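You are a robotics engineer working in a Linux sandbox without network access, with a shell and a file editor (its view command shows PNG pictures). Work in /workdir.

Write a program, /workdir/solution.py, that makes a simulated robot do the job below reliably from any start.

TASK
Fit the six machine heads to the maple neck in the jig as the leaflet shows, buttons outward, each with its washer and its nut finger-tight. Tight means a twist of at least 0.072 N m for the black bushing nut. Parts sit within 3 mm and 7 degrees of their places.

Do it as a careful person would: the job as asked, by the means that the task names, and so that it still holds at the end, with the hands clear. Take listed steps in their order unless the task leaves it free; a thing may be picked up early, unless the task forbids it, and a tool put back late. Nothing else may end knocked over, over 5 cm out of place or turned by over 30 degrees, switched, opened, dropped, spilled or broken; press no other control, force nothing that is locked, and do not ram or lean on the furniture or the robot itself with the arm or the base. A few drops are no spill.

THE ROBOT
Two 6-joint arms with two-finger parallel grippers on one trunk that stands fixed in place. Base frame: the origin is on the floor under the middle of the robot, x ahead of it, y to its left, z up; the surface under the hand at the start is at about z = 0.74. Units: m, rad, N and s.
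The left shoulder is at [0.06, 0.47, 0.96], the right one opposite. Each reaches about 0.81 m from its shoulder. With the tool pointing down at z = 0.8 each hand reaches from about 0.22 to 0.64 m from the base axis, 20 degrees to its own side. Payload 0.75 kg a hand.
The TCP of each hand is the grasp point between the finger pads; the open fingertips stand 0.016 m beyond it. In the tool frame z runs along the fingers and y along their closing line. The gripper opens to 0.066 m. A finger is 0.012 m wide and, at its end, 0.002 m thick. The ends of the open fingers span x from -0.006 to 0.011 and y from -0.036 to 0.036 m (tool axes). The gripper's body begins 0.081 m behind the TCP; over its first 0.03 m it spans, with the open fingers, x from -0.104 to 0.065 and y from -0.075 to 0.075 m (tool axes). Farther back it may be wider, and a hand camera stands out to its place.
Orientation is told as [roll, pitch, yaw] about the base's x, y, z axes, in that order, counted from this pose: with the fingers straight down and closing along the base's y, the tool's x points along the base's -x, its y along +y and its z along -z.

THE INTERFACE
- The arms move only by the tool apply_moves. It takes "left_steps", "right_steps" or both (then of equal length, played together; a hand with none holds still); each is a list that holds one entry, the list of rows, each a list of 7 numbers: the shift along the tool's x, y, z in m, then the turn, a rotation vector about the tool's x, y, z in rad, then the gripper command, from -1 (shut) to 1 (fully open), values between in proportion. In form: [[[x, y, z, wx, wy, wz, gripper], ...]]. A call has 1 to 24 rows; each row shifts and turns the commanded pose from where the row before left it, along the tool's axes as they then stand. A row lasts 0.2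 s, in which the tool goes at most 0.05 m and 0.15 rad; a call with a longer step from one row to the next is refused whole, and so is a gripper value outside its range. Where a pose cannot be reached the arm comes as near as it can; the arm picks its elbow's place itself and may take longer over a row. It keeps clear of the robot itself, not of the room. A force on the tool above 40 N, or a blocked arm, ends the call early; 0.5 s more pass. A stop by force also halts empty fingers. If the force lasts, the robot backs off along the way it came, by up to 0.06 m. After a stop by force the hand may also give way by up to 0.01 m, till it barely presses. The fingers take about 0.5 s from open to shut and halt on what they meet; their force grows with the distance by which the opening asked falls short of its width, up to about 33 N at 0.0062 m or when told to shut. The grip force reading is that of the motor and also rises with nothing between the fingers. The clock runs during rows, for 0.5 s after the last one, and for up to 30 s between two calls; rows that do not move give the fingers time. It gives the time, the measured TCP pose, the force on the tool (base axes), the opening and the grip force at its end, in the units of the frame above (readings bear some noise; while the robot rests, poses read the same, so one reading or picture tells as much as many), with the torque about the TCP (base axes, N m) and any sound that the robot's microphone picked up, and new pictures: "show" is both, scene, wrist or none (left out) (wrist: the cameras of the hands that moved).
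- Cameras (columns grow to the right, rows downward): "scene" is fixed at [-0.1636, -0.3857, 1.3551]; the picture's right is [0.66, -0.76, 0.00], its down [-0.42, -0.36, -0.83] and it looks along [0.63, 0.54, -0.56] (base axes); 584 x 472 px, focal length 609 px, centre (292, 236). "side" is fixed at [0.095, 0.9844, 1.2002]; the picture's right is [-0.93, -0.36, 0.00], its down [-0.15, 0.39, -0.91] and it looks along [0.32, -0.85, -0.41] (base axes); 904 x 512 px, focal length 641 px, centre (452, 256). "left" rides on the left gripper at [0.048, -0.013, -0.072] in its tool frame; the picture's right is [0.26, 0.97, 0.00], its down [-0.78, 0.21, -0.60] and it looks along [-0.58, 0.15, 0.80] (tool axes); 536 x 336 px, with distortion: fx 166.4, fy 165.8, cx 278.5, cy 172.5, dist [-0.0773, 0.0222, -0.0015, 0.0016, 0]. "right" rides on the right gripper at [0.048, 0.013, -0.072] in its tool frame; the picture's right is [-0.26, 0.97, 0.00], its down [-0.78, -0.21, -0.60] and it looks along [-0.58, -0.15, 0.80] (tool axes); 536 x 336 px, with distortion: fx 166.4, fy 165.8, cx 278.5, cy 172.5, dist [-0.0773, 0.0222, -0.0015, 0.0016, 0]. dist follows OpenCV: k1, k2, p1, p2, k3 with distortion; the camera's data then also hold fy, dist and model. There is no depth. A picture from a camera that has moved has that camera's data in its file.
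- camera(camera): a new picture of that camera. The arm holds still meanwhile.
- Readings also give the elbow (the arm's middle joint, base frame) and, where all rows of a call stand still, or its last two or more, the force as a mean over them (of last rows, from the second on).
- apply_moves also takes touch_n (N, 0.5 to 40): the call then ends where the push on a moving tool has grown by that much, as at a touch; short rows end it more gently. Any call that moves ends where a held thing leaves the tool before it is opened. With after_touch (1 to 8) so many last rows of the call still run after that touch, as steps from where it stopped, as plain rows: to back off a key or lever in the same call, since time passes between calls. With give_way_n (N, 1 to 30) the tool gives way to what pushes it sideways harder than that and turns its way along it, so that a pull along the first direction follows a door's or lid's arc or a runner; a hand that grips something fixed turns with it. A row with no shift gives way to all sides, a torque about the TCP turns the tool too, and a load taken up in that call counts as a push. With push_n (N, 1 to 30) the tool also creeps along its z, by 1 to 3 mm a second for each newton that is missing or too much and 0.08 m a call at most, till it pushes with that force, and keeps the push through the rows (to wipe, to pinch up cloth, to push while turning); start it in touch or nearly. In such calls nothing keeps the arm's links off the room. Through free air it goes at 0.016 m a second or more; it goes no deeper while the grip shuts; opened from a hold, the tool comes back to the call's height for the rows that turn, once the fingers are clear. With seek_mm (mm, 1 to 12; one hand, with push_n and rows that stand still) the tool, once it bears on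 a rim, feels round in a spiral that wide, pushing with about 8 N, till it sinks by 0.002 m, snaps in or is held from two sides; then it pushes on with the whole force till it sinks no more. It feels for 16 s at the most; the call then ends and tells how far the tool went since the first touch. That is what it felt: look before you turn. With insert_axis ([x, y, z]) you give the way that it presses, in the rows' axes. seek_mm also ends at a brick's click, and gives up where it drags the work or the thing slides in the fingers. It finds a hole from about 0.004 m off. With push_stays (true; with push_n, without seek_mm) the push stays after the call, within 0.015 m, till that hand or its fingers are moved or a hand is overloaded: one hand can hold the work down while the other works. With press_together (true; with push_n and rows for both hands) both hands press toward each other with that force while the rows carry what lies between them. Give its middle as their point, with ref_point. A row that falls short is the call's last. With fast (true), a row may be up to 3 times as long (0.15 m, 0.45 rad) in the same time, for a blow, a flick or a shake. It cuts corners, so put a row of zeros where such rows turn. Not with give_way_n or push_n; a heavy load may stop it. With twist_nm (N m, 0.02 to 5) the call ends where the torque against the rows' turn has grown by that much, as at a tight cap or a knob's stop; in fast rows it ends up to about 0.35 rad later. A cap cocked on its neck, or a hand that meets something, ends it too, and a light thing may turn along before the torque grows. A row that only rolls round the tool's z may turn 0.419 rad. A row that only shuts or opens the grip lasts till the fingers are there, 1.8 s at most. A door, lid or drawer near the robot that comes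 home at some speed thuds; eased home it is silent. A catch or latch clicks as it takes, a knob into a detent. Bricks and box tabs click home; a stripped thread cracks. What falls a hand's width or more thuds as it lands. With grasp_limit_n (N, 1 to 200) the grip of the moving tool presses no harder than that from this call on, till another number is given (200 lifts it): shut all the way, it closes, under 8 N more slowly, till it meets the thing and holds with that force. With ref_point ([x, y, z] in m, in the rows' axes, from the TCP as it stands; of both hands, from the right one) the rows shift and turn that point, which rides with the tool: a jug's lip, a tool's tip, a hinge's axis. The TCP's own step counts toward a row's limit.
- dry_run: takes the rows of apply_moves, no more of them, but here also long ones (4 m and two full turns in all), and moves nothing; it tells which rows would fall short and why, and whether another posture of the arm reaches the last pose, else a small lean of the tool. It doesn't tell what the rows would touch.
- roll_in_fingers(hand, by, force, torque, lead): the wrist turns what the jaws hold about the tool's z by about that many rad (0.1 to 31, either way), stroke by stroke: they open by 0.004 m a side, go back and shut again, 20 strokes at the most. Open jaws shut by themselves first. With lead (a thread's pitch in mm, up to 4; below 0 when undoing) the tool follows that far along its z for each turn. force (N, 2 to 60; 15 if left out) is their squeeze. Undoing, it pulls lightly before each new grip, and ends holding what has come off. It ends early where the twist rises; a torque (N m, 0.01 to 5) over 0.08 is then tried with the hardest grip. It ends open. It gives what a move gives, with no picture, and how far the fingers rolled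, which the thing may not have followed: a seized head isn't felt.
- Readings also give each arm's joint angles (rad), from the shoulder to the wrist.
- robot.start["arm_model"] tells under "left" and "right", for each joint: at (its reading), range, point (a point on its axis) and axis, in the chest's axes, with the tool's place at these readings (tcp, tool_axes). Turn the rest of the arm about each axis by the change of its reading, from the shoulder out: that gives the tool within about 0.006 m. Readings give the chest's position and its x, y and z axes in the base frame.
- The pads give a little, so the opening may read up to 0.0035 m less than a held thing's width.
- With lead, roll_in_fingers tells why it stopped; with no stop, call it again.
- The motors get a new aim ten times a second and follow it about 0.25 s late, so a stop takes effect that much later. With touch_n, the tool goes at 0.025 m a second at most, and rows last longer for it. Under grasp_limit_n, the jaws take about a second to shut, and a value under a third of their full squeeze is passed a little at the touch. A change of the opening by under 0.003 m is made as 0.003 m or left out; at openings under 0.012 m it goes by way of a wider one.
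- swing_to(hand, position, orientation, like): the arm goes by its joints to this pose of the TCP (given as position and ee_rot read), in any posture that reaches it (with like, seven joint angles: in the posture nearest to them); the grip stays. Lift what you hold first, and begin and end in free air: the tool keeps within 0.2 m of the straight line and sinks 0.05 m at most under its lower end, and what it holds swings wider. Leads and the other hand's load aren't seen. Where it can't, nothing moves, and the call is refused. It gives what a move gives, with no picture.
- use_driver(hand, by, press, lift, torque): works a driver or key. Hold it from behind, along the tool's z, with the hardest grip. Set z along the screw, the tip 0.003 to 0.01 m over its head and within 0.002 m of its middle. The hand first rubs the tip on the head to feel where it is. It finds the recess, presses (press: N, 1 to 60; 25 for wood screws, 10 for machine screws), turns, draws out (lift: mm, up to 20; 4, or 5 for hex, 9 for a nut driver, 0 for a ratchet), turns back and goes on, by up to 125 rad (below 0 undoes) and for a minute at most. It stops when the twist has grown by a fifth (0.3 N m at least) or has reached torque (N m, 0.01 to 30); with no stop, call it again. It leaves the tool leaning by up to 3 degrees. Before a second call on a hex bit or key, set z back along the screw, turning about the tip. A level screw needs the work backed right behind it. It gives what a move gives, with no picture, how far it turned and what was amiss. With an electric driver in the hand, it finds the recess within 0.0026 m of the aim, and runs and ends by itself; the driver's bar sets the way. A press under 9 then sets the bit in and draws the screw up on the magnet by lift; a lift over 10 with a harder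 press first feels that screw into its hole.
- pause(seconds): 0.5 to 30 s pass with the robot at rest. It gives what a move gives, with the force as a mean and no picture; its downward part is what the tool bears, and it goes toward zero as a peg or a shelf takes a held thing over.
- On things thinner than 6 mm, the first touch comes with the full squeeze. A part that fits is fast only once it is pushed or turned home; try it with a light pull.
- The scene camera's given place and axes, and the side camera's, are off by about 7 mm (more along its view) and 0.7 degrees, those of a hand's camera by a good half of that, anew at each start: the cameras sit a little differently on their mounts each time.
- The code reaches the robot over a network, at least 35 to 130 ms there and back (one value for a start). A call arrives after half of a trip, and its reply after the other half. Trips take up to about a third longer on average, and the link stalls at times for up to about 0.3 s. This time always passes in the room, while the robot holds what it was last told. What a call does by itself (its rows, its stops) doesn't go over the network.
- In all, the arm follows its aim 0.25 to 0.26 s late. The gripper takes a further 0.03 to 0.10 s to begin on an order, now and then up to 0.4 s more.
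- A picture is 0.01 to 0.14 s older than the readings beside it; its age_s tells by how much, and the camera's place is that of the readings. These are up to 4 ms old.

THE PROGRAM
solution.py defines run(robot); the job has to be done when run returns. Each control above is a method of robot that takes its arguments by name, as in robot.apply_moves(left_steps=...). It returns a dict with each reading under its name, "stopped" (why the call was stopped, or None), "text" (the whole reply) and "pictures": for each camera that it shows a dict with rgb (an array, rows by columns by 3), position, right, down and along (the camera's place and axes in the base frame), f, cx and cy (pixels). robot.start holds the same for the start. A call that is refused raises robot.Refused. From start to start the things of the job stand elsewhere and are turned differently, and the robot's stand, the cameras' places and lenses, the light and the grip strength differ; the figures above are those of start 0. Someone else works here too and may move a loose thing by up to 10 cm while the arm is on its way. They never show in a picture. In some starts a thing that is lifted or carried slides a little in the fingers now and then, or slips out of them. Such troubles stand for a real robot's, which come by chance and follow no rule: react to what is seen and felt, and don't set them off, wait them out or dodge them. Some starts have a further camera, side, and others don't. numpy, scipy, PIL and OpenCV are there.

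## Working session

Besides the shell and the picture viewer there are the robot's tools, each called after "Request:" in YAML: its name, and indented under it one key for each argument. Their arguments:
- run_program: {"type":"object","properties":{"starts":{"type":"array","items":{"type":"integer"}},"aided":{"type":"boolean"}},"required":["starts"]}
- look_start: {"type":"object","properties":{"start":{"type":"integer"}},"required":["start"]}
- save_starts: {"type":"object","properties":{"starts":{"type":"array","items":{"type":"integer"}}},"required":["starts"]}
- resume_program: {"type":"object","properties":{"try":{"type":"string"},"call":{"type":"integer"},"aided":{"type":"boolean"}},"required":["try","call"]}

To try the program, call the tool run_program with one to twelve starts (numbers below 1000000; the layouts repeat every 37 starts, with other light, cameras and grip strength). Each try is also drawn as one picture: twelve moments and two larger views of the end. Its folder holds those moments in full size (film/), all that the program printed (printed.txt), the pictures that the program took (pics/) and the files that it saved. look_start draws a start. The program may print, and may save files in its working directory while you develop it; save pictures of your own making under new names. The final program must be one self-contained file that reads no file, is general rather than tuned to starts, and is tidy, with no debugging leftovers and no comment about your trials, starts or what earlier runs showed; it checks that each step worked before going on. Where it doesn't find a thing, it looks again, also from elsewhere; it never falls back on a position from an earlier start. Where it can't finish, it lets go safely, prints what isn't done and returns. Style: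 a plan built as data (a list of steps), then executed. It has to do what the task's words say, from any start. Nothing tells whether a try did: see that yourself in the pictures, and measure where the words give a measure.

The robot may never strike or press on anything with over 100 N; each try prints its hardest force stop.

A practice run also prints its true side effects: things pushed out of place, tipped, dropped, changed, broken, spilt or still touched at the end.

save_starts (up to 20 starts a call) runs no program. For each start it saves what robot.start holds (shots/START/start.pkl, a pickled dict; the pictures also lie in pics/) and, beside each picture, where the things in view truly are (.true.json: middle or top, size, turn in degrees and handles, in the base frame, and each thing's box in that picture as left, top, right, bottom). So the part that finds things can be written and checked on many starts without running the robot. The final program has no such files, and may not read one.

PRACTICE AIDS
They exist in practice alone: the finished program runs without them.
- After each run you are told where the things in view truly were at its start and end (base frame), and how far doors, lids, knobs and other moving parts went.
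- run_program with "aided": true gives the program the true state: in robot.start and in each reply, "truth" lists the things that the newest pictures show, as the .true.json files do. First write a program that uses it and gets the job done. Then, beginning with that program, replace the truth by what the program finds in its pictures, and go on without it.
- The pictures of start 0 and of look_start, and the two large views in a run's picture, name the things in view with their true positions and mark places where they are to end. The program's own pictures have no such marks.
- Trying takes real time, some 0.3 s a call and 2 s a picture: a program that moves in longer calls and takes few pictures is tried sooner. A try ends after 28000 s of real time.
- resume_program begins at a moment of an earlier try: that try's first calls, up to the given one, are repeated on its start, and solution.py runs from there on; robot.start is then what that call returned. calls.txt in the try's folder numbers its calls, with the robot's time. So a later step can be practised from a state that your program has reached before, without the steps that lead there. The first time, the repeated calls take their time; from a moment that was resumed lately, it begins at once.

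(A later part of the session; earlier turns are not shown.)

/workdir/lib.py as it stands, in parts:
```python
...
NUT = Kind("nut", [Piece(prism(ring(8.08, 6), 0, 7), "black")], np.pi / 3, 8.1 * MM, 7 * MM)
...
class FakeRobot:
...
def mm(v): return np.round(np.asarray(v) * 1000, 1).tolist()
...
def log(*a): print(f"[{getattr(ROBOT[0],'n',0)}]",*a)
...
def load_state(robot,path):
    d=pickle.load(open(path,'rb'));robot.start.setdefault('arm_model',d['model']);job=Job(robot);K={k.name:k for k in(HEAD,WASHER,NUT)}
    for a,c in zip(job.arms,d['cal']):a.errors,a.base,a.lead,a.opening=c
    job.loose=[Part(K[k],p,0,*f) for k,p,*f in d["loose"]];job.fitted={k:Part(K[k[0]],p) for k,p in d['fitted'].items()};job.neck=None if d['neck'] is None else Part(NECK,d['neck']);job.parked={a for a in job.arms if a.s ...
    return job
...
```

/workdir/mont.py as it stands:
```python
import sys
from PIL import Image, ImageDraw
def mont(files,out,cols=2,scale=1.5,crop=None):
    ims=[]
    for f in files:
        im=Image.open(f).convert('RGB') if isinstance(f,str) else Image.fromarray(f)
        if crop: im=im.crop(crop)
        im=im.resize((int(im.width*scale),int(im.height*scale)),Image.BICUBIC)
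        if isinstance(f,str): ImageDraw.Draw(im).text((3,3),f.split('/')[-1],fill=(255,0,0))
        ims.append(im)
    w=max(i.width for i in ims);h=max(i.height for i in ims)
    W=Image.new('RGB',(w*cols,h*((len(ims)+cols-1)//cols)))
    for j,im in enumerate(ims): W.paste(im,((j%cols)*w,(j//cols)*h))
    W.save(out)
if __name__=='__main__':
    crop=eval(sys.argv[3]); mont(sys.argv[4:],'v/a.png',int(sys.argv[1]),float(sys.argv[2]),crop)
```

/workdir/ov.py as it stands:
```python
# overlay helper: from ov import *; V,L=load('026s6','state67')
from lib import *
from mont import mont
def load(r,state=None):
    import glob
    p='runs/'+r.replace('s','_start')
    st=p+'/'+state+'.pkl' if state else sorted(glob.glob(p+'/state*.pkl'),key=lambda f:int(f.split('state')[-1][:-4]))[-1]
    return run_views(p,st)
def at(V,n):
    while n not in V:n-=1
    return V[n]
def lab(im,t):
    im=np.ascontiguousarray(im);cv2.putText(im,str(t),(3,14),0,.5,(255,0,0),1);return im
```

```bash
cd /workdir && cat src/d_parts.py
```

```text
# ------------------------------------------------------------------------------------------ the small parts

Piece = namedtuple("Piece", "corners tone hole", defaults=(None, False))
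Kind = namedtuple("Kind", "name pieces period radius height")
SIGN = {"black": -1, "white": 1, "steel": 1, "maple": 1, "mirror": 0}


def prism(outline, *heights):
    return np.array([[x, y, z] for z in heights for x, y in outline]) * MM


def ring(radius, count=16):
    return [radius * along(angle)[:2] for angle in np.arange(count) * 2 * np.pi / count]


def rounded(x0, x1, half, radius):
    return [[(x0 + x1) / 2 + np.sign(x) * ((x1 - x0) / 2 - radius) + x, np.sign(y) * (half - radius) + y]
            for x, y in np.array(ring(radius, 12)) @ rot_z(15 * DEG)[:2, :2]]


def head_pieces(sunk=0.4, metal="steel", button=Piece(prism(rounded(26.6, 42, 10.7, 7), 7.5, 9.9), "white")):
    return [Piece(prism(rounded(-10, 14, 10, 2.5), sunk, 11.8), "black"),
            button,
            Piece(prism([[14, -2], [14, 2], [27, -2], [27, 2]], 6.7, 10.7)),
            Piece(prism(ring(4.5), 12, 35.5), metal),
            Piece(prism(ring(3.0), 35.5, 46.5))]


HOUSING, BUTTON, SLEEVE = np.array([[2, 0, 6], [34.3, 0, 8.7], [0, 0, 22]]) * MM
HEAD = Kind("machine head", head_pieces(), 2 * np.pi, 17 * MM, 47 * MM)
HEAD_ON_PLATE, HEAD_IN_POCKET = (HEAD._replace(pieces=head_pieces(sunk, None)) for sunk in (0.4, 3.9))
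BUTTON_ON_EDGE = Piece(np.vstack([HEAD.pieces[1].corners, prism(rounded(28.4, 40.2, 8.9, 5.2), 6.0, 11.4)]), "steel")
HEAD_ON_SIDE = HEAD._replace(pieces=head_pieces(metal=None, button=BUTTON_ON_EDGE))
EMPTY_POCKET = Kind("pocket", [Piece(prism([[x, y] for x in (-10.5, 14.5) for y in (-10.5, 10.5)], 4), "black")], np.pi, 16 * MM, 0.0)
WASHER = Kind("washer", [Piece(prism(ring(8.7, 30), 1.6), "mirror"), Piece(prism(ring(4.9, 20), 1.6), "mirror", True)], 0, 9 * MM, 2 * MM)
NUT = Kind("nut", [Piece(prism(ring(8.08, 6), 0, 7), "black")], np.pi / 3, 8.1 * MM, 7 * MM)
KINDS = HEAD, WASHER, NUT
HINT_HEIGHTS = {HEAD.name: 8 * MM, WASHER.name: 1 * MM, NUT.name: 3.5 * MM}
TUMBLES = {HEAD.name: [rot_y(lean * DEG) @ rot_z(quarter * np.pi / 2) for lean in (90, 100) for quarter in (1, 2, 3)],
           WASHER.name: [rot_y(lean * DEG) for lean in (20, 35, 50, 65)], NUT.name: [rot_y(np.pi / 2) @ rot_z(np.pi / 2)]}
RAIL_TOP, WASHER_SEAT = 8 * MM, 38 * MM
FLOORS = (0.0, RAIL_TOP, PLATE_TOP, WASHER_SEAT)


@dataclass(eq=False)
class Part:
    """A part's frame has its origin on its axis and underside; a head's x points to its button."""
    kind: Kind
    pose: np.ndarray
    quality: float = 0.0
    floor: float = 0.0              # the height of what it lies on

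    @property
    def place(self):
        return self.pose[:3, 3]

    @property
    def yaw(self):
        """The heading of its x axis; of a part that leans or lies on its side, that of its z axis."""
        return heading_of(self.pose[:, 2 if self.leans else 0])

    @property
    def leans(self):
        return bool(self.pose[2, 2] < np.cos((45 if self.kind is HEAD else 15) * DEG))

    @property
    def pieces(self):
        """Its shape, with the tones that show as it lies."""
        if self.kind is not HEAD:
            return self.kind.pieces
        return (HEAD_ON_SIDE if self.leans else HEAD_ON_PLATE if self.floor > RAIL_TOP else HEAD).pieces


def resting(kind, axes, place):
    """The pose with these axes in which a part, its origin over `place`, comes down to the height of `place`."""
    return frame(place - min((piece.corners @ axes[2]).min() for piece in kind.pieces) * UP, axes)


def outlines(view, pieces, pose, hidden_by=()):
    """For each piece with a tone: the points of its visible silhouette, their pixels and the normals there."""
    corners = [apply(pose, piece.corners) for piece in pieces] + list(hidden_by)
    flat = [view.project(points) for points in corners]
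    hulls = [cv2.convexHull(pixels.astype(np.float32), returnPoints=False).ravel() for pixels in flat]
    covers = [pixels[hull].astype(np.float32) for pixels, hull in zip(flat, hulls)]
    hollow = [piece.hole for piece in pieces] + [False] * len(hidden_by)
    for index, piece in enumerate(pieces):
        if piece.tone is None:
            continue
        hull = hulls[index]
        sides = flat[index][np.roll(hull, -1)] - flat[index][hull]
        ends = np.r_[0, np.cumsum(np.linalg.norm(sides, axis=1) + 1e-9)]
        spots = np.linspace(0, ends[-1], int(np.clip(ends[-1] / 2, 12, 60)), endpoint=False)
        side = np.searchsorted(ends, spots, "right") - 1
        share = ((spots - ends[side]) / np.diff(ends)[side])[:, None]
        points = piece.corners[hull][side] * (1 - share) + piece.corners[np.roll(hull, -1)][side] * share
        normals = unit(np.c_[sides[side, 1], -sides[side, 0]] + 1e-12) * (-1 if piece.hole else 1)
        pixels, shown = view.project(apply(pose, points)), view.sees(apply(pose, points))
        for other, cover in enumerate(covers):
            if other != index and not hollow[other] and not (piece.hole and other < len(pieces)):
                shown &= np.array([cv2.pointPolygonTest(cover, pixel, True) for pixel in pixels.tolist()]) < -1.5
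        if shown.any():
            yield piece.tone, points[shown], pixels[shown], normals[shown]


def contrast(tone, inside, outside):
    if not SIGN[tone]:
        return np.nan_to_num(np.linalg.norm((inside - outside) / (inside + outside + 1e-9), axis=-1))
    return np.nan_to_num(SIGN[tone] * (inside - outside) / (inside + outside + 1e-9))


def likeness(view, part, hidden_by):
    """How sharply the picture changes across the part's silhouette."""
    changes = [contrast(tone, *(sample(view.tones[tone], pixels + way * normals) for way in (-0.8, 0.8)))
               for tone, _, pixels, normals in outlines(view, part.pieces, part.pose, hidden_by)]
    return np.mean([np.tanh(change / 0.07).mean() for change in changes] or [0.0])


def seek(view, part, radius, yaws=(0.0,), hidden_by=()):
    """Slide and turn the part's silhouette over the picture; gives the best contrast and the pose for it."""
    steps = np.arange(-radius, radius + 1e-9, max(MM, radius / 12))
    shifts = np.array([[x, y, 0] for x in steps for y in steps if np.hypot(x, y) <= radius + 1e-9])
    slides = (view.project(part.place + shifts) - view.project(part.place))[:, None]
    best = (-1.0, part.pose)
    for yaw in yaws:
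        pose, scores = frame(part.place, rot_z(yaw) @ part.pose[:3, :3]), []
        for tone, _, pixels, normals in outlines(view, part.pieces, pose, hidden_by):
            inside, outside = (sample(view.tones[tone], pixels + way * normals + slides) for way in (-1.3, 1.8))
            scores.append(np.tanh(contrast(tone, inside, outside) / 0.2))
        if scores:
            score = np.hstack(scores).sum(1) / max(12, sum(each.shape[1] for each in scores))
            best = max(best, (score.max(), shifted(pose, shifts[score.argmax()])), key=lambda each: each[0])
    return best


ON_BENCH = np.r_[5 * MM, 5 * MM, 0.5 * MM, 0.002, 0.002, 0.2]
SURE = 0.75                 # the share of a silhouette that has to fit


def fit_part(views, part, spread, spans=(3, 2, 1.5, 1), hidden_by=(), axes=np.eye(3), trace=outlines):
    """The part's pose from its silhouettes. `spread` is the doubt of each shift and turn along `axes`."""
    def posed(x):
        return frame(part.place + axes @ x[:3], rot(axes @ x[3:6]) @ part.pose[:3, :3])

    values, spread = np.zeros(6 + len(SIGN)), np.r_[spread, [0.25] * len(SIGN)]
    for span in spans:
        marks, expected = [], 0
        for view in views:
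            for tone, points, pixels, normals in trace(view, part.pieces, posed(values), hidden_by):
                found, inside, outside, sound = edges(view.tones[tone], pixels, normals, span, SIGN[tone])
                sound &= contrast(tone, inside, outside) > 0.07
                marks.append((view, points[sound], found[sound], normals[sound], 6 + list(SIGN).index(tone)))
                expected += len(points)
        if sum(len(mark[1]) for mark in marks) < 8:
            return Part(part.kind, part.pose, 0.0, part.floor)

        def misses(x):
            pose = posed(x)
            return np.concatenate([np.sum((view.project(apply(pose, points)) - found) * normals, 1) + x[bias]
                                   for view, points, found, normals, bias in marks])

        values, _ = refine(misses, values, (0 * values, spread), max(0.5, span / 3), rounds=2)
    return Part(part.kind, posed(values), np.sum(np.abs(misses(values)) < 0.7) / max(expected, 14), part.floor)


def hints(view, xs, ys, keen):
    """Spots in the stretch of bench `xs` by `ys` that look like a nut, a washer or a head's button."""
    step, ys = xs[1] - xs[0], ys[np.abs(ys - view.pose[1, 3]) < 0.28]
    if len(ys) < 20:
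        return
    grid = np.stack(np.meshgrid(xs, ys, [0.0], indexing="ij"), -1)[:, :, 0]
    rays = grid - view.pose[:3, 3]
    usable = (view.from_above(view.clear, xs, ys, 0.0) > 0) & (unit(rays)[..., 2] < -0.55) & (np.linalg.norm(rays, axis=-1) < 0.33)
    usable = cv2.erode((usable & (rays @ view.pose[:3, 2] > 0.02)).astype(np.uint8), np.ones((17, 17), np.uint8))

    def around(tone, height, radius):
        flat = cv2.GaussianBlur(view.from_above(view.tones[tone], xs, ys, height * MM), (0, 0), 0.7 * MM / step)
        return np.array([np.roll(flat, np.round(offset * MM / step).astype(int), (0, 1)) for offset in ring(radius, 12)])

    def standing_out(tone, inside, outside):
        return np.sort(contrast(tone, inside, outside), 0)[slice(4, 10) if keen else slice(2, 7)].mean(0)

    metal, surround = around("steel", 1, 7), around("steel", 4, 13)
    wood = np.median(surround, 0) < 0.87
    colourless = contrast("steel", around("steel", 8, 4.5).mean(0), np.median(surround, 0)) > 0.06
    for kind, least, score in [(NUT, 0.2, standing_out("black", around("black", 3.5, 5.5), around("black", 3.5, 13))),
                               (WASHER, 0.06, standing_out("steel", metal, np.maximum(surround, around("steel", 1, 1)))),
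                               (HEAD, 0.18, standing_out("white", around("white", 8, 4.5), around("white", 8, 15)) * colourless)]:
        score = score * usable * wood
        for i, j in np.argwhere((score > least) & (score == cv2.dilate(score, np.ones((13, 13), np.uint8)))):
            yield score[i, j], kind, np.array([xs[i], ys[j], 0.0])


def good_views(views, place, count=3):
    """The views that have `place` close by, from above and clear of the fingers."""
    def merit(view):
        ray = view.pose[:3, 3] - place
        return ray[2] / (ray @ ray)
    around = place + prism(ring(11, 6), 4)
    return sorted((view for view in views if view.sees(around).all() and merit(view) > 1.6), key=merit, reverse=True)[:count]


def sight_line(view, point, height):
    """The places, one on each level that parts may lie on, over which the line of sight to `point` passes at `height`."""
    ray = view.pose[:3, 3] - point
    return [point + ray * (floor + height - point[2]) / ray[2] - height * UP for floor in FLOORS]


def confirm(views, part, spread):
    """Fit the part to all views; its quality is that in the two views that show it best, each allowed its own small error."""
    part = fit_part(views, part, spread)
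    qualities = sorted(fit_part([view], part, np.r_[[MM] * 3, [0.02] * 3], (2, 1.5, 1)).quality for view in views)
    return Part(part.kind, part.pose, np.mean(qualities[-2:]), part.floor)


def best_of(guesses, spread, radius):
    """The best fit from the most promising `guesses`, each of which is a part with the views that show it."""
    sought = sorted(((*seek(views[0], part, radius), views, part) for views, part in guesses), key=lambda each: -each[0])
    parts = [confirm(views, Part(part.kind, pose, floor=part.floor), spread)
             for score, pose, views, part in sought[:1 + len(guesses) // 12] if score > 0.3]
    return max(parts, key=lambda part: part.quality, default=Part(WASHER, np.eye(4)))


def upright_poses(kind, place, mark):
    """The poses in which a part stands with its `mark` over `place`."""
    yaws = np.arange(0, 360, 10) * DEG if kind is HEAD else (0.0, 0.35, 0.7) if kind is NUT else (0.0,)
    return [frame(place - rot_z(yaw) @ (mark * [1, 1, 0]), rot_z(yaw)) for yaw in yaws]


def identify(views, kind, poses):
    """The upright part that best fits near one of the `poses`."""
    return best_of([(views, Part(kind, pose, floor=pose[2, 3])) for pose in poses], ON_BENCH * [1, 1, 3, 1, 1, 1], 4 * MM)


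def tumbled(views, kind, place):
    """The part that best fits near `place` if it lies on its side or leans on something."""
    def showing(pose):
        return [view for view in views if kind is not WASHER or unit(view.pose[:3, 3] - place) @ pose[:3, 2] > 0.45]

    middle = kind.pieces[0].corners.mean(0)
    turns = [rot_z(yaw) @ axes for axes in TUMBLES[kind.name] for yaw in np.arange(0, 360, 10 if kind is HEAD else 30) * DEG]
    poses = [resting(kind, axes, place - axes @ middle * [1, 1, 0]) for axes in turns]
    guesses = [(showing(pose)[:3], Part(kind, pose, floor=place[2])) for pose in poses if len(showing(pose)) > 1]
    part = best_of(guesses, np.r_[4 * MM, 4 * MM, 1.5 * MM, 0.2, 0.2, 0.2], 6 * MM)
    grounded = abs((resting(kind, part.pose[:3, :3], place) - part.pose)[2, 3]) < 2.5 * MM
    return part if grounded and part.leans and len(showing(part.pose)) > 1 else Part(kind, part.pose)


def find_parts(views, xs, ys, ground, keen, lacking):
    """All heads, washers and nuts that the views show in the stretch of bench `xs` by `ys`.

    A `keen` search follows fainter hints. `lacking` tells from the upright parts of which kinds some may have tumbled.
    """
    def untried(what, place, count=3):
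        fresh = not any(what == other and np.linalg.norm(place - known) < 6 * MM for other, known in tried)
        tried.extend([(what, place)] * fresh)
        return good_views(views, place, count) if fresh else []

    def sure():
        return distinct(part for part in parts if part.quality > SURE)

    tried, parts = [], []
    found = sorted(((*hint, view) for view in views for hint in hints(view, xs, ys, keen)), key=lambda hint: -hint[0])
    for _, kind, spot, view in found:
        for place in sight_line(view, spot + HINT_HEIGHTS[kind.name] * UP, HINT_HEIGHTS[kind.name]):
            poses = [pose for pose in upright_poses(kind, place, BUTTON * (kind is HEAD)) if ground.bears(pose[:3, 3])]
            if poses and (seen_by := untried(kind.name, place)):
                parts.append(identify(seen_by, kind, poses))
    for kind, (_, hint, spot, view) in itertools.product(lacking([part for part in sure() if part.quality > 0.9]), found):
        for place in sight_line(view, spot + HINT_HEIGHTS[hint.name] * UP, 7 * MM) if hint is (WASHER if kind is WASHER else NUT) else []:
            taken = any(part.quality > 0.9 and covers(part, place) for part in parts)
            possible = ground.props(place) if kind is WASHER else ground.bears(place)
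            if possible and not taken and (seen_by := untried("tumbled " + kind.name, place, 6)):
                parts.append(tumbled(seen_by, kind, place))
                if kind is HEAD:
                    parts.append(identify(seen_by[:3], kind, upright_poses(kind, place, HOUSING)))
    return sure()


def covers(part, place):
    spots = [(part.place, 0.8 * part.kind.radius)] + [(apply(part.pose, point), 8 * MM) for point in (BUTTON, SLEEVE) if part.kind is HEAD]
    return any(apart(place, spot) < radius + 4 * MM for spot, radius in spots)


def distinct(parts):
    """The best of each group of sightings that lay claim to the same place."""
    kept = []
    for part in sorted(parts, key=lambda part: (part.kind is not HEAD, 0.05 * part.leans - part.quality)):
        if not any(covers(other, part.place) or other.kind is part.kind is HEAD and covers(other, apply(part.pose, BUTTON))
                   for other in kept):
            kept.append(part)
    return kept


def steel_round(view, post):
    """Tells whether the headstock looks like steel all round the `post`, as far as it can be seen."""
    shaft = cv2.convexHull(view.project(post + np.vstack([prism(ring(4.5), 38, 47.5), prism(ring(3.0), 59)])).astype(np.float32))

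    def tones(points):
        pixels = view.project(points)
        shown = view.sees(points) & (np.array([cv2.pointPolygonTest(shaft, pixel, True) for pixel in pixels.tolist()]) < -1.0)
        return sample(view.tones["steel"], pixels[shown])

    washer, maple = tones(post + prism(ring(6.9, 24), 40.2)), tones(post + prism(ring(12, 24), 38.6))
    log('  steel', len(washer), len(maple), len(washer) and len(maple) and round(np.percentile(washer, 25) / np.median(maple), 2))
    return min(len(washer), len(maple)) >= 6 and np.percentile(washer, 25) > 1.12 * np.median(maple)


def finger_blocks(view):
    return [apply(view.tips, finger_corners(view.width, side, 0.04)) for side in (-1, 1)]


def hand_heading(pose):
    return heading_of(np.cross(pose[:3, 1], UP))


def in_fingers(view, kind, held):
    """The part as the view shows it between the fingertips, where it may lie farther in or out than its pose `held`."""
    fingers, axes, pose = finger_blocks(view), rot_z(hand_heading(view.tips)), view.tips @ held
    slides = np.arange(-1, 1.01, 1 / 16) * (4 * MM if kind is WASHER else 6 * MM)
    slid = max((shifted(pose, slide * axes[:, 0]) for slide in slides), key=lambda pose: likeness(view, Part(kind, pose), fingers))
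    if kind is WASHER:
        return fit_part([view], Part(kind, slid), np.r_[MM, 0.3 * MM, 0.1 * MM, 0.02, 0.05, 0.01], (1.5, 1), fingers, axes)
    spread = np.r_[1.5 * MM, 0.15 * MM, 0.3 * MM, 0.02, 0.03, 0.03]
    near, far = (fit_part([view], Part(kind, start), spread, hidden_by=fingers, axes=axes) for start in (pose, slid))
    return far if far.quality > near.quality + 0.12 else near
```

```bash
cd /workdir && cat src/i_posts.py && cat t103.py && cat pr.sh && ls runs/035_start110 | head -50 && grep -a -n 'looked round\|survey' runs/035_start110/printed.txt | cut -c1-400
```

```text
    # Washers and nuts.

    def post_costs(self, kind, index, height):
        """For each arm, the cost of each tilt and heading of the hand with a part `height` up the post."""
        ground = self.ground(*[self.fitted.get((each.name, index)) for each in (HEAD, WASHER, NUT)])
        return {arm: grip_costs(arm, kind, POSTS[index] + height * UP, ground) for arm in self.arms}

    def slip_over(self, pose):
        """Pass the held ring over the post at `pose` and centre it there, clear above the threaded sleeve."""
        arm = self.hand[0]
        self.insist(self.bring(shifted(pose, (POST_TOP + 17 * MM) * UP)))
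        for _ in range(3):
            arm.swoop(self.holding_at(pose, POST_TOP - MM), 8 * MM, 3.5 * MM)
            log('  over', mm((self.carried() - pose)[:3, 3]), np.round(arm.efforts(), 1), tru(arm, self.hand[1].kind.name, self.carried()[:3, 3]))
            arm.settle(self.holding_at(pose, ROUND_POST), across=0.45 * MM, height=2 * MM, turn=1.0 * DEG, tries=6)
            log('  centred', mm((self.carried() - pose)[:3, 3]), np.round(arm.efforts(), 1), mm(arm.width), tru(arm, self.hand[1].kind.name, self.carried()[:3, 3]))
            self.check_grip()
            if self.carried()[2, 3] < POST_TOP - 2 * MM:
                return
            arm.move(self.holding_at(pose, POST_TOP + 16 * MM), stride=0.004)
            self.insist(arm.look())
        raise Setback("the post does not go through the hole")

    def seen_on_post(self, view, kind, index, height, doubt=0.3 * MM):
        """The part as the view shows it about `height` up the post."""
        shaft = [prism(ring(4.5), height / MM + kind.height / MM, 47.5) + POSTS[index], prism(ring(3.0), 47.5, 59) + POSTS[index]]
        spread = np.r_[0.7 * MM, 0.7 * MM, doubt, 0.02, 0.02, 0.3]
        tries = [fit_part([view], Part(kind, frame(POSTS[index] + height * UP, rot_z(yaw))), spread, (2, 1.5, 1), shaft * (kind is WASHER))
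                 for yaw in ((0.0, 0.35, 0.7) if kind is NUT else (0.0,))]
        part = max(tries, key=lambda part: part.quality)
        log('  on post', kind.name, mm(part.place - POSTS[index]), round(part.yaw / DEG), round(part.quality, 2), tru(view.arm, kind.name, part.place))
        return part

    def press_washer(self, index):
        """Work a washer that hangs on the sleeve's shoulder down with the half-shut fingers; gives the arm and how low they came."""
        turn = self.count("press", index)
        costs = {arm: costs + (turn > 1) * 0.8 * np.abs(wrap(HEADINGS - 2.0 * turn))
                 for arm, costs in self.post_costs(NUT, index, TURNING_HEIGHT).items()}
        arm = min(self.arms, key=lambda arm: costs[arm].min())
        i, j = np.unravel_index(costs[arm].argmin(), costs[arm].shape)
        pose = grip_pose(WASHER, POSTS[index] + NUT_SEAT * UP, HEADINGS[j], TILTS[i])
        self.travel(arm, shifted(pose, 0.026 * UP), 12.5 * MM, height=0.07)
        arm.swoop(shifted(pose, 7 * MM * UP), 9 * MM, 2 * MM)
        self.touch_down(arm, pose, arm.pose[2, 3] - pose[2, 3])
        for radius in (1.5 * MM, 2.5 * MM):
            if arm.pose[2, 3] > pose[2, 3] + 1.8 * MM:
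                arm.stir(shifted(pose, (arm.pose - pose)[2, 3] * UP), POSTS[index] + THREAD_START * UP, spiral(radius, 2), PUSH)
                self.touch_down(arm, pose, arm.pose[2, 3] - pose[2, 3])
        rise = (arm.pose - pose)[2, 3]
        log('  pressed', round(TILTS[i] / DEG), round(HEADINGS[j] / DEG), mm((arm.pose - pose)[:3, 3]), np.round(arm.efforts(), 1), tru(arm, 'washer', pose[:3, 3]))
        arm.move(shifted(pose, 0.012 * UP), stride=0.003, free=False)
        arm.opening = GRIPS[WASHER.name].opening
        self.rise(arm, 0.075)
        return arm, rise

    def fit_washer(self, index):
        def lies_flat(view, quality):
            return steel_round(view, POSTS[index]) and self.seen_on_post(view, WASHER, index, WASHER_SEAT + 0.5 * MM).quality > quality

        seat = frame(POSTS[index] + WASHER_SEAT * UP)
        if (WASHER.name, index) not in self.fitted:
            axes = self.fetch(WASHER, seat, self.post_costs(WASHER, index, ROUND_POST - 3 * MM))
            arm = self.hand[0]
            self.slip_over(frame(POSTS[index], axes))
            self.fitted[WASHER.name, index] = self.let_go(seat)
            self.rise(arm, 0.075)
            if lies_flat(arm.look(), 0.82):
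                return
        arm, rise = self.press_washer(index)
        if lies_flat(arm.look(), 0.7 if rise > 2.2 * MM else 0.5):
            return
        if rise > 2.2 * MM:
            raise Setback("the washer hangs on the sleeve")
        if not any(lies_flat(self.look_at(seat[:3, 3], 0.13, swing), 0.5) for swing in (-0.7, 0.7)):
            del self.fitted[WASHER.name, index]
            self.look_round(seat[:3, 3])
            raise Setback("the washer is not on its post")

    def start_nut(self, index):
        """Set a nut on the sleeve and give it its first turn, bearing down."""
        if (NUT.name, index) in self.fitted:
            return
        poses = self.post_costs(NUT, index, THREAD_START - 2 * MM)
        strokes = {arm: np.array([stroke_costs(costs, steps) + 6 / steps for steps in START_STEPS]) for arm, costs in poses.items()}
        axes = self.fetch(NUT, frame(POSTS[index] + NUT_SEAT * UP), {arm: costs.min(0) for arm, costs in strokes.items()})
        arm, first = self.hand[0], frame(POSTS[index], axes)
        hand = self.holding_at(first)
        stroke = START_STEPS[strokes[arm][:, tilt_index(hand), np.abs(wrap(HEADINGS - hand_heading(hand))).argmin()].argmin()] * NOTCH
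        way = [first @ frame(axes=rot_z(-turn)) for turn in np.linspace(0, stroke, 2 + int(stroke / 0.08))]
        self.slip_over(first)
        arm.grip(0.0, force=TIGHTENING_GRIP)
        where = lambda: (mm((self.carried() - first)[:3, 3]), np.round(arm.efforts(), 1), mm(arm.width), tru(arm, 'nut', self.carried()[:3, 3]))
        arm.swoop(self.holding_at(first, THREAD_START + MM), 6 * MM, 1.5 * MM)
        log('  down', *where())
        arm.stir(self.holding_at(first, THREAD_START), POSTS[index] + THREAD_START * UP, spiral(1.3 * MM, 2)[::-1], TOUCH)
        log('  stirred', *where())
        self.check_grip()
        turn = [self.holding_at(pose, THREAD_START) for pose in way]
        self.fitted[NUT.name, index], self.hand = Part(NUT, shifted(way[-1], (THREAD_START - stroke * LEAD) * UP)), None
        arm.move(*turn, free=False, force=PUSH)
        log('  turned', round(stroke / DEG), mm((arm.pose - turn[-1])[:3, 3]), np.round(arm.efforts(), 1), mm(arm.width), tru(arm, 'nut', turn[-1][:3, 3]))
        arm.grip(NUT_OPENING)

    def stroke_nut(self, nut, strokes, warily):
        """Go back, grip the nut and turn it; tells what the fingers felt. Near its seat it is turned notch by notch."""
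        arm, start = strokes.arm, to_flats(strokes.heading, nut)
        start = max(0.0, start) if start < strokes.length - 2 * NOTCH else 0.0
        arm.move(*strokes.sweep(nut, start), free=False)
        miss = mm((arm.pose - strokes.pose(nut, start))[:3, 3])
        arm.settle(strokes.pose(nut, start), across=1.5 * MM, height=1.8 * MM, turn=2 * DEG, tries=6)
        miss2 = mm((arm.pose - strokes.pose(nut, start))[:3, 3])
        widths = [arm.grip(0.0, force=TIGHTENING_GRIP)]
        if widths[0] < ACROSS_FLATS - 1.5 * MM:
            log('  nothing', miss2, mm(widths))
            arm.grip(NUT_OPENING)
            return "nothing"
        free_run = start + (nut.place[2] - NUT_SEAT - 0.55 * MM) / LEAD * (not warily)
        ends = np.linspace(start, strokes.length, 1 + round((strokes.length - start) / NOTCH))[1:]
        for end in ends[(ends > free_run) | (ends == ends[-1])]:
            arm.move(*strokes.sweep(nut, end), free=False, force=TOUCH if nut.place[2] > NUT_SEAT + 2.5 * MM else TOUCH / 2)
            widths.append(arm.width)
            if (ride := widths[-1] - min(widths)) > RIDE:
                break
        log(f'  {(THREAD_START - nut.place[2]) * 1000:.2f}', round(start / DEG), round(end / DEG), miss, miss2, mm((arm.pose - strokes.pose(nut, end))[:3, 3]), mm(widths)[:1], mm(widths)[1:][-4:], arm.reply[arm.side + '_torque'][2], tru(arm, 'nut', nut.place))
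        arm.grip(NUT_OPENING)
        askew, stopped = wrap(strokes.heading - start - nut.yaw, NUT.period), ride > RIDE and min(widths) < ACROSS_FLATS + 1.3 * MM
        if stopped or min(widths) < ACROSS_FLATS + 0.45 * MM:
            turned = end - start - askew - stopped * (widths[-1] - ACROSS_FLATS) / NUT.radius
        else:
            turned = end - start + 3 * NOTCH * (abs(askew) < NOTCH)
        nut.pose = nut.pose @ frame(-turned * LEAD * UP, rot_z(-turned))
        return "stop" if stopped else "flats" if widths[0] < ACROSS_FLATS + 0.45 * MM else "corners"

    def tighten_nut(self, index):
        """Turn the nut down until the fingers, twice running, ride up from its flats; that takes twice the twist that is asked for."""
        nut = self.fitted[NUT.name, index]
        clear, grazing = (self.post_costs(NUT, index, TURNING_HEIGHT + lift) for lift in (0.0, 2.5 * MM))
        poses = {arm: np.minimum(clear[arm], grazing[arm] + 3.0) for arm in self.arms}
        lowest, felt = min(nut.place[2], NUT_SEAT) - 2.5 * MM, []
        while nut.place[2] > lowest and felt[-2:] != ["stop"] * 2 and felt[-3:] != ["nothing"] * 3 and len(felt) < 120:
            if not felt or felt[-1] == "corners" and nut.place[2] < NEARLY_HOME:
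                strokes = best_strokes(poses, POSTS[index], nut)
                self.travel(strokes.arm, shifted(strokes.pose(nut, 0.0), 0.025 * UP), NUT_OPENING, height=0.068)
                strokes.arm.move(strokes.pose(nut, 0.0), stride=0.004)
            felt.append(self.stroke_nut(nut, strokes, warily="stop" in felt[-2:]))
        self.rise(strokes.arm, 0.075)
        view = strokes.arm.look()
        low, high = (self.seen_on_post(view, NUT, index, height, 0.7 * MM) for height in (NUT_SEAT + 0.4 * MM, THREAD_START))
        if high.quality > max(0.6, low.quality + 0.15):
            nut.pose = high.pose
            raise Setback("the nut has not gone down the thread")
        if felt[-1] == "nothing" and low.quality < 0.5:
            del self.fitted[NUT.name, index]
            self.look_round(POSTS[index])
        if felt[-2:] != ["stop"] * 2:
            raise Setback("the nut is not tight on its washer")
# detection on the views of logged look-rounds / surveys against the truth
import sys
from ov import *
import glob,re
def state_before(p,n):
    S=sorted((int(f.split('state')[-1][:-4]),f) for f in glob.glob(p+'/state*.pkl'))
    return [f for k,f in S if k>=n][0]
def case(r,ns,kinds=(HEAD,)):
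    p='runs/'+r.replace('s','_start');st=state_before(p,ns[-1]);V,L=run_views(p,st);job=load_state(FakeRobot(L[0][2]),st);job.loose=[]
    views=[V[n] for n in ns if n in V];t0=time.process_time()
    ys=BENCH_Y[np.abs(BENCH_Y-np.mean([v.tips[1,3] for v in views]))<(.2 if len(views)<4 else 1)]
    parts=job.loose_in(views,ys)
    T={}
    for n in ns:
        if n in V:
            for t in things(L[n][2]):
                if 'head' in t['name']:c=apply(job.arms[0].base,t['centre']);T[tuple(np.round(c[:2]*200))]=(mm(c),t['tilt'])
    print(r,ns,round(time.process_time()-t0,1),'s')
    print('   found',[(mm(x.place),round(float(x.quality),2),'leans'*x.leans) for x in parts if x.kind is HEAD])
    print('   true ',[v for v in T.values() if abs(v[0][0])>50 or abs(v[0][1])>60])
    return views,parts
if __name__=='__main__':
    for r,ns in [('031s44',range(256,262)),('031s65',range(99,103)),('031s65',range(133,140)),('031s65',range(164,170)),('031s65',range(250,256)),('031s65',range(334,345)),('031s65',range(390,396)),('031s65',range(416,419))]:case(r,ns)
#!/bin/bash
# pr.sh 027s7 from to [width]
r=$(echo $1 | sed 's/s/_start/'); sed 's/np.float64//g' runs/$r/printed.txt | awk -v a=$2 -v b=$3 '{if (match($0,/^\[[0-9]+\]/)) n=substr($0,2,RLENGTH-2)+0; if (n>=a && n<=b) print}' | grep -v '^ *\.$' | cut -c1-${4:-170}
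calls.txt
film
film.png
log.pkl
pics
printed.txt
solution.py
state101.pkl
state1210.pkl
state1249.pkl
state139.pkl
state1474.pkl
state1481.pkl
state1507.pkl
state174.pkl
state1755.pkl
state1787.pkl
state2012.pkl
state2013.pkl
state2035.pkl
state2040.pkl
state207.pkl
state242.pkl
state264.pkl
state27.pkl
state298.pkl
state306.pkl
state333.pkl
state347.pkl
state362.pkl
state366.pkl
state39.pkl
state390.pkl
state404.pkl
state413.pkl
state417.pkl
state443.pkl
state476.pkl
state519.pkl
state535.pkl
state544.pkl
state578.pkl
state6.pkl
state608.pkl
state72.pkl
state854.pkl
state883.pkl
views39.pkl
7:[39] survey [0, 0, 0] []
155:[366] looked round [-84.9, -85.8, 45.9] [0, 0, 0] [('sher', [-86.1, -92.4, 0.1], np.float64(1.0), '')]
176:[404] looked round [-109.6, 137.9, 0.4] [0, 0, 0] [('nut', [-107.5, 184.0, 0.6], np.float64(1.0), ''), ('sher', [-99.8, 134.5, -0.3], np.float64(1.0), '')]
189:[417] looked round [-96.3, 132.4, 30.3] [0, 0, 0] [('sher', [-97.9, 132.9, 0.1], np.float64(1.0), '')]
459:[1481] looked round [-107.4, 184.1, 0.7] [0, 0, 0] []
```

```bash
cd /workdir && cat > t110.py <<'E'
from ov import *
import glob
p='runs/035_start110'
S=sorted((int(f.split('state')[-1][:-4]),f) for f in glob.glob(p+'/state*.pkl'))
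L=pickle.load(open(p+'/log.pkl','rb'))
for k,f in S:
    if k<39: continue
    job=load_state(FakeRobot(L[0][2]),f)
    print(k,[(mm(x.place),round(float(x.quality),2),round(x.floor*1e3)) for x in job.loose if x.kind is NUT])
E
python3 t110.py; ./pr.sh 035s110 1470 1490 200; ./pr.sh 035s110 2005 2060 200
```

```text
[1471]   6.12 7 15 [-1.1, 2.9, -1.0] [-0.3, -0.1, -0.3] [-0.5, 0.4, -0.2] [13.4] [14.1] 0.34 ([24.5, -31.7, 43.7], 39.0, 0)
[1474]   on post nut [-0.5, 0.4, 40.0] -2 0.8 ([24.5, -31.7, 43.7], 39.0, 0)
[1474]   on post nut [0.1, 0.4, 46.3] -4 0.59 ([24.5, -31.7, 43.7], 39.0, 0)
 2637 s  tighten nut 3: done
[1474] == start nut 4 2637 real 3527
[1474] carry nut 4.4 left 36 82 -113 [-107.4, 184.1, 0.7] [-22.0, -42.0, 40.0]
[1477]   hover [-7.0, 0.0, 0.0] 0.0 ([-84.6, 320.1, 2.7], 95.0, 0)
[1481] looked round [-107.4, 184.1, 0.7] [0, 0, 0] []
 2658 s  start nut 4: the nut is not where it was
[1481] == recover 2658 real 3545
 2658 s  recover: done
[1481] == start nut 4 2658 real 3545
[1481] carry nut 4.4 left 36 68 -98 [-83.6, 310.6, -0.1] [-22.0, -42.0, 40.0]
[1483]   hover [-0.1, -0.1, -0.0] 1.0 ([-84.6, 320.1, 2.7], 95.0, 0)
[1488]   touch [-0.6, -0.1, 0.4] [-0.3 -4.1 -1.8]
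[1488]   near [-0.1, -0.0, -0.0] 1.0
[1489]   gripped 13.4 [4.7, -0.4, 0.8] [4.7, -2.1, 0.8]
[2012] == recover 3547 real 5339
 3548 s  recover: done
[2013] == start nut 5 3548 real 5342
 3548 s  start nut 5: done
[2013] == tighten nut 5 3548 real 5342
[2013] strokes 3.0 right 60.0 30 75
[2026]   6.09 0 23 [-0.3, 0.7, -2.2] [0.3, -0.7, -1.0] [-0.8, -0.7, -0.7] [13.1] [13.4, 13.4, 14.1] 0.29 ([-19.5, -32.2, 43.7], -44.0, 0)
[2032]   6.13 17 24 [0.5, -1.5, 2.6] [-0.4, 0.2, 1.1] [0.1, 0.3, 1.3] [13.4] [14.1] 0.15 ([-19.5, -32.2, 43.7], -44.0, 0)
[2035]   on post nut [-0.2, -0.4, 40.2] 3 0.73 ([-19.5, -32.2, 43.7], -44.0, 0)
[2035]   on post nut [0.2, 0.1, 46.4] 2 0.48 ([-19.5, -32.2, 43.7], -44.0, 0)
 3572 s  tighten nut 5: done
[2035] == start nut 6 3572 real 5390
 3572 s  start nut 6: no hand reaches [0.1 0.  0. ]
[2035] == recover 3572 real 5393
 3572 s  recover: done
[2035] == start nut 6 3572 real 5393
 3572 s  start nut 6: no hand reaches [0.1 0.  0. ]
[2035] == recover 3572 real 5395
 3572 s  recover: done
[2035] == start nut 6 3572 real 5395
 3572 s  start nut 6: no hand reaches [0.1 0.  0. ]
[2035] == recover 3572 real 5397
 3572 s  recover: done
[2035] == start nut 6 3572 real 5397
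 3572 s  start nut 6: no hand reaches [0.1 0.  0. ]
[2035] == recover 3572 real 5399
 3572 s  recover: done
[2035] == start nut 6 3572 real 5399
 3572 s  start nut 6: no hand reaches [0.1 0.  0. ]
[2035] == recover 3572 real 5402
 3572 s  recover: done
[2035] == start nut 6 3572 real 5402
 3572 s  start nut 6: no hand reaches [0.1 0.  0. ]
[2035] == recover 3572 real 5404
 3572 s  recover: done
[2035] == start nut 6 3572 real 5404
 3572 s  start nut 6: no hand reaches [0.1 0.  0. ]
[2035] == recover 3572 real 5406
 3572 s  recover: done
[2035] == start nut 6 3572 real 5406
 3572 s  start nut 6: no hand reaches [0.1 0.  0. ]
[2035] == recover 3572 real 5408
 3572 s  recover: done
[2035] == stand clear 3572 real 5408
 3600 s  stand clear: done
Not done: start nut 6, tighten nut 6
[2040] cpu 103Traceback (most recent call last):
  File "/workdir/t110.py", line 8, in <module>
    job=load_state(FakeRobot(L[0][2]),f)
  File "/workdir/lib.py", line 2432, in load_state
    d=pickle.load(open(path,'rb'));robot.start.setdefault('arm_model',d['model']);job=Job(robot);K={k.name:k for k in(HEAD,WASHER,NUT)}
                                   ^^^^^^^^^^^^^^^^^^^^^^
AttributeError: 'str' object has no attribute 'setdefault'
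```

```bash
cd /workdir && for s in 96 101 86; do echo == $s; grep -a -v '^\[' runs/035_start$s/printed.txt | grep -a -v ': done' | cut -c1-200; grep -a 'looked round\|survey' runs/035_start$s/printed.txt | sed 's/np.float64//g'| cut -c1-300; done; cat ov.py | head -60
```

```text
== 96
  987 s  fit washer 6: the left arm was stopped: stopped in row 3 (left hand): the held thing left the tool; the commanded pose is now the measured one
 3018 s  start nut 6: no nut is found within reach
All six machine heads are fitted.
                                                                                                                                                                                                        
[39] survey [0, 0, 0] []
[492] looked round [-100.9, 40.2, 75.8] [0, 0, 0] [('nut', [-113.9, 12.8, 0.2], (1.0), ''), ('sher', [-101.6, 41.2, -0.6], (1.0), ''), ('nut', [48.5, -59.0, 8.1], (0.86), ''), ('nut', [40.3, -7.1, 16.1], (0.8), ''), ('nut', [-19.1, -113.0, -0.2], (0.79), ''), ('nut', [55.0, -11.3, 0.1], (0.79), '')]
[1665] looked round [76.2, -75.0, 8.1] [0, 0, 0] []
== 101
  784 s  fit washer 2: the fingers missed the washer
  961 s  fit washer 5: the fingers missed the washer
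 1032 s  fit washer 5: the right arm was stopped: stopped in row 5 (right hand): the held thing left the tool; the commanded pose is now the measured one
 1090 s  fit washer 6: the fingers missed the washer
 2847 s  start nut 5: the nut does not sit well in the fingers
 2884 s  start nut 5: the nut is not where it was
 2955 s  start nut 5: no nut is found within reach
All six machine heads are fitted.
                                                                                                                                                                                                        
[39] survey [0, 0, 0] [('sher', [-163.5, 58.0, 8.7], (1.0), '')]
[343] looked round [-123.3, -55.3, 0.5] [0, 0, 0] [('sher', [-118.3, -55.3, 0.1], (1.0), ''), ('nut', [45.0, -37.9, 16.0], (0.87), ''), ('nut', [63.3, -34.8, 0.2], (0.79), ''), ('nut', [67.0, 16.6, -0.1], (0.79), '')]
[448] looked round [-118.4, -55.7, 0.1] [0, 0, 0] [('sher', [-110.6, -61.4, -0.1], (1.0), ''), ('nut', [62.0, -34.8, 0.3], (0.86), '')]
[522] looked round [-163.9, 57.6, 8.2] [0, 0, 0] [('sher', [-163.5, 57.6, 7.8], (1.0), '')]
[1648] looked round [-99.5, -27.4, 0.0] [0, 0, 0] []
[1664] looked round [76.3, 72.4, 16.4] [0, 0, 1] []
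[1667] looked round [76.3, 72.4, 16.4] [0, 0, 1] []
[1670] looked round [76.3, 72.4, 16.4] [0, 0, 1] []
[1685] survey [0, 0, 0] []
== 86
  904 s  fit washer 3: the right arm was stopped: stopped in row 5 (right hand): the held thing left the tool; the commanded pose is now the measured one
 1096 s  fit washer 6: no washer is found within reach
All six machine heads are fitted.
                                                                                                                                                                                                        
[39] survey [0, 0, 0] [('sher', [-166.2, 53.6, 8.6], (1.0), '')]
[437] looked round [-48.9, 50.1, 115.4] [0, 0, 0] []
[549] looked round [-200.9, 55.9, 2.3] [0, 0, 0] [('sher', [-173.6, 58.7, 4.1], (0.9), 'leans')]
[565] looked round [-189.6, 30.9, 4.1] [0, 0, 0] [('nut', [-198.4, -14.0, 0.1], (1.0), ''), ('sher', [-190.0, 32.6, -0.5], (1.0), '')]
# overlay helper: from ov import *; V,L=load('026s6','state67')
from lib import *
from mont import mont
def load(r,state=None):
    import glob
    p='runs/'+r.replace('s','_start')
    st=p+'/'+state+'.pkl' if state else sorted(glob.glob(p+'/state*.pkl'),key=lambda f:int(f.split('state')[-1][:-4]))[-1]
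    return run_views(p,st)
def at(V,n):
    while n not in V:n-=1
    return V[n]
def lab(im,t):
    im=np.ascontiguousarray(im);cv2.putText(im,str(t),(3,14),0,.5,(255,0,0),1);return im
```

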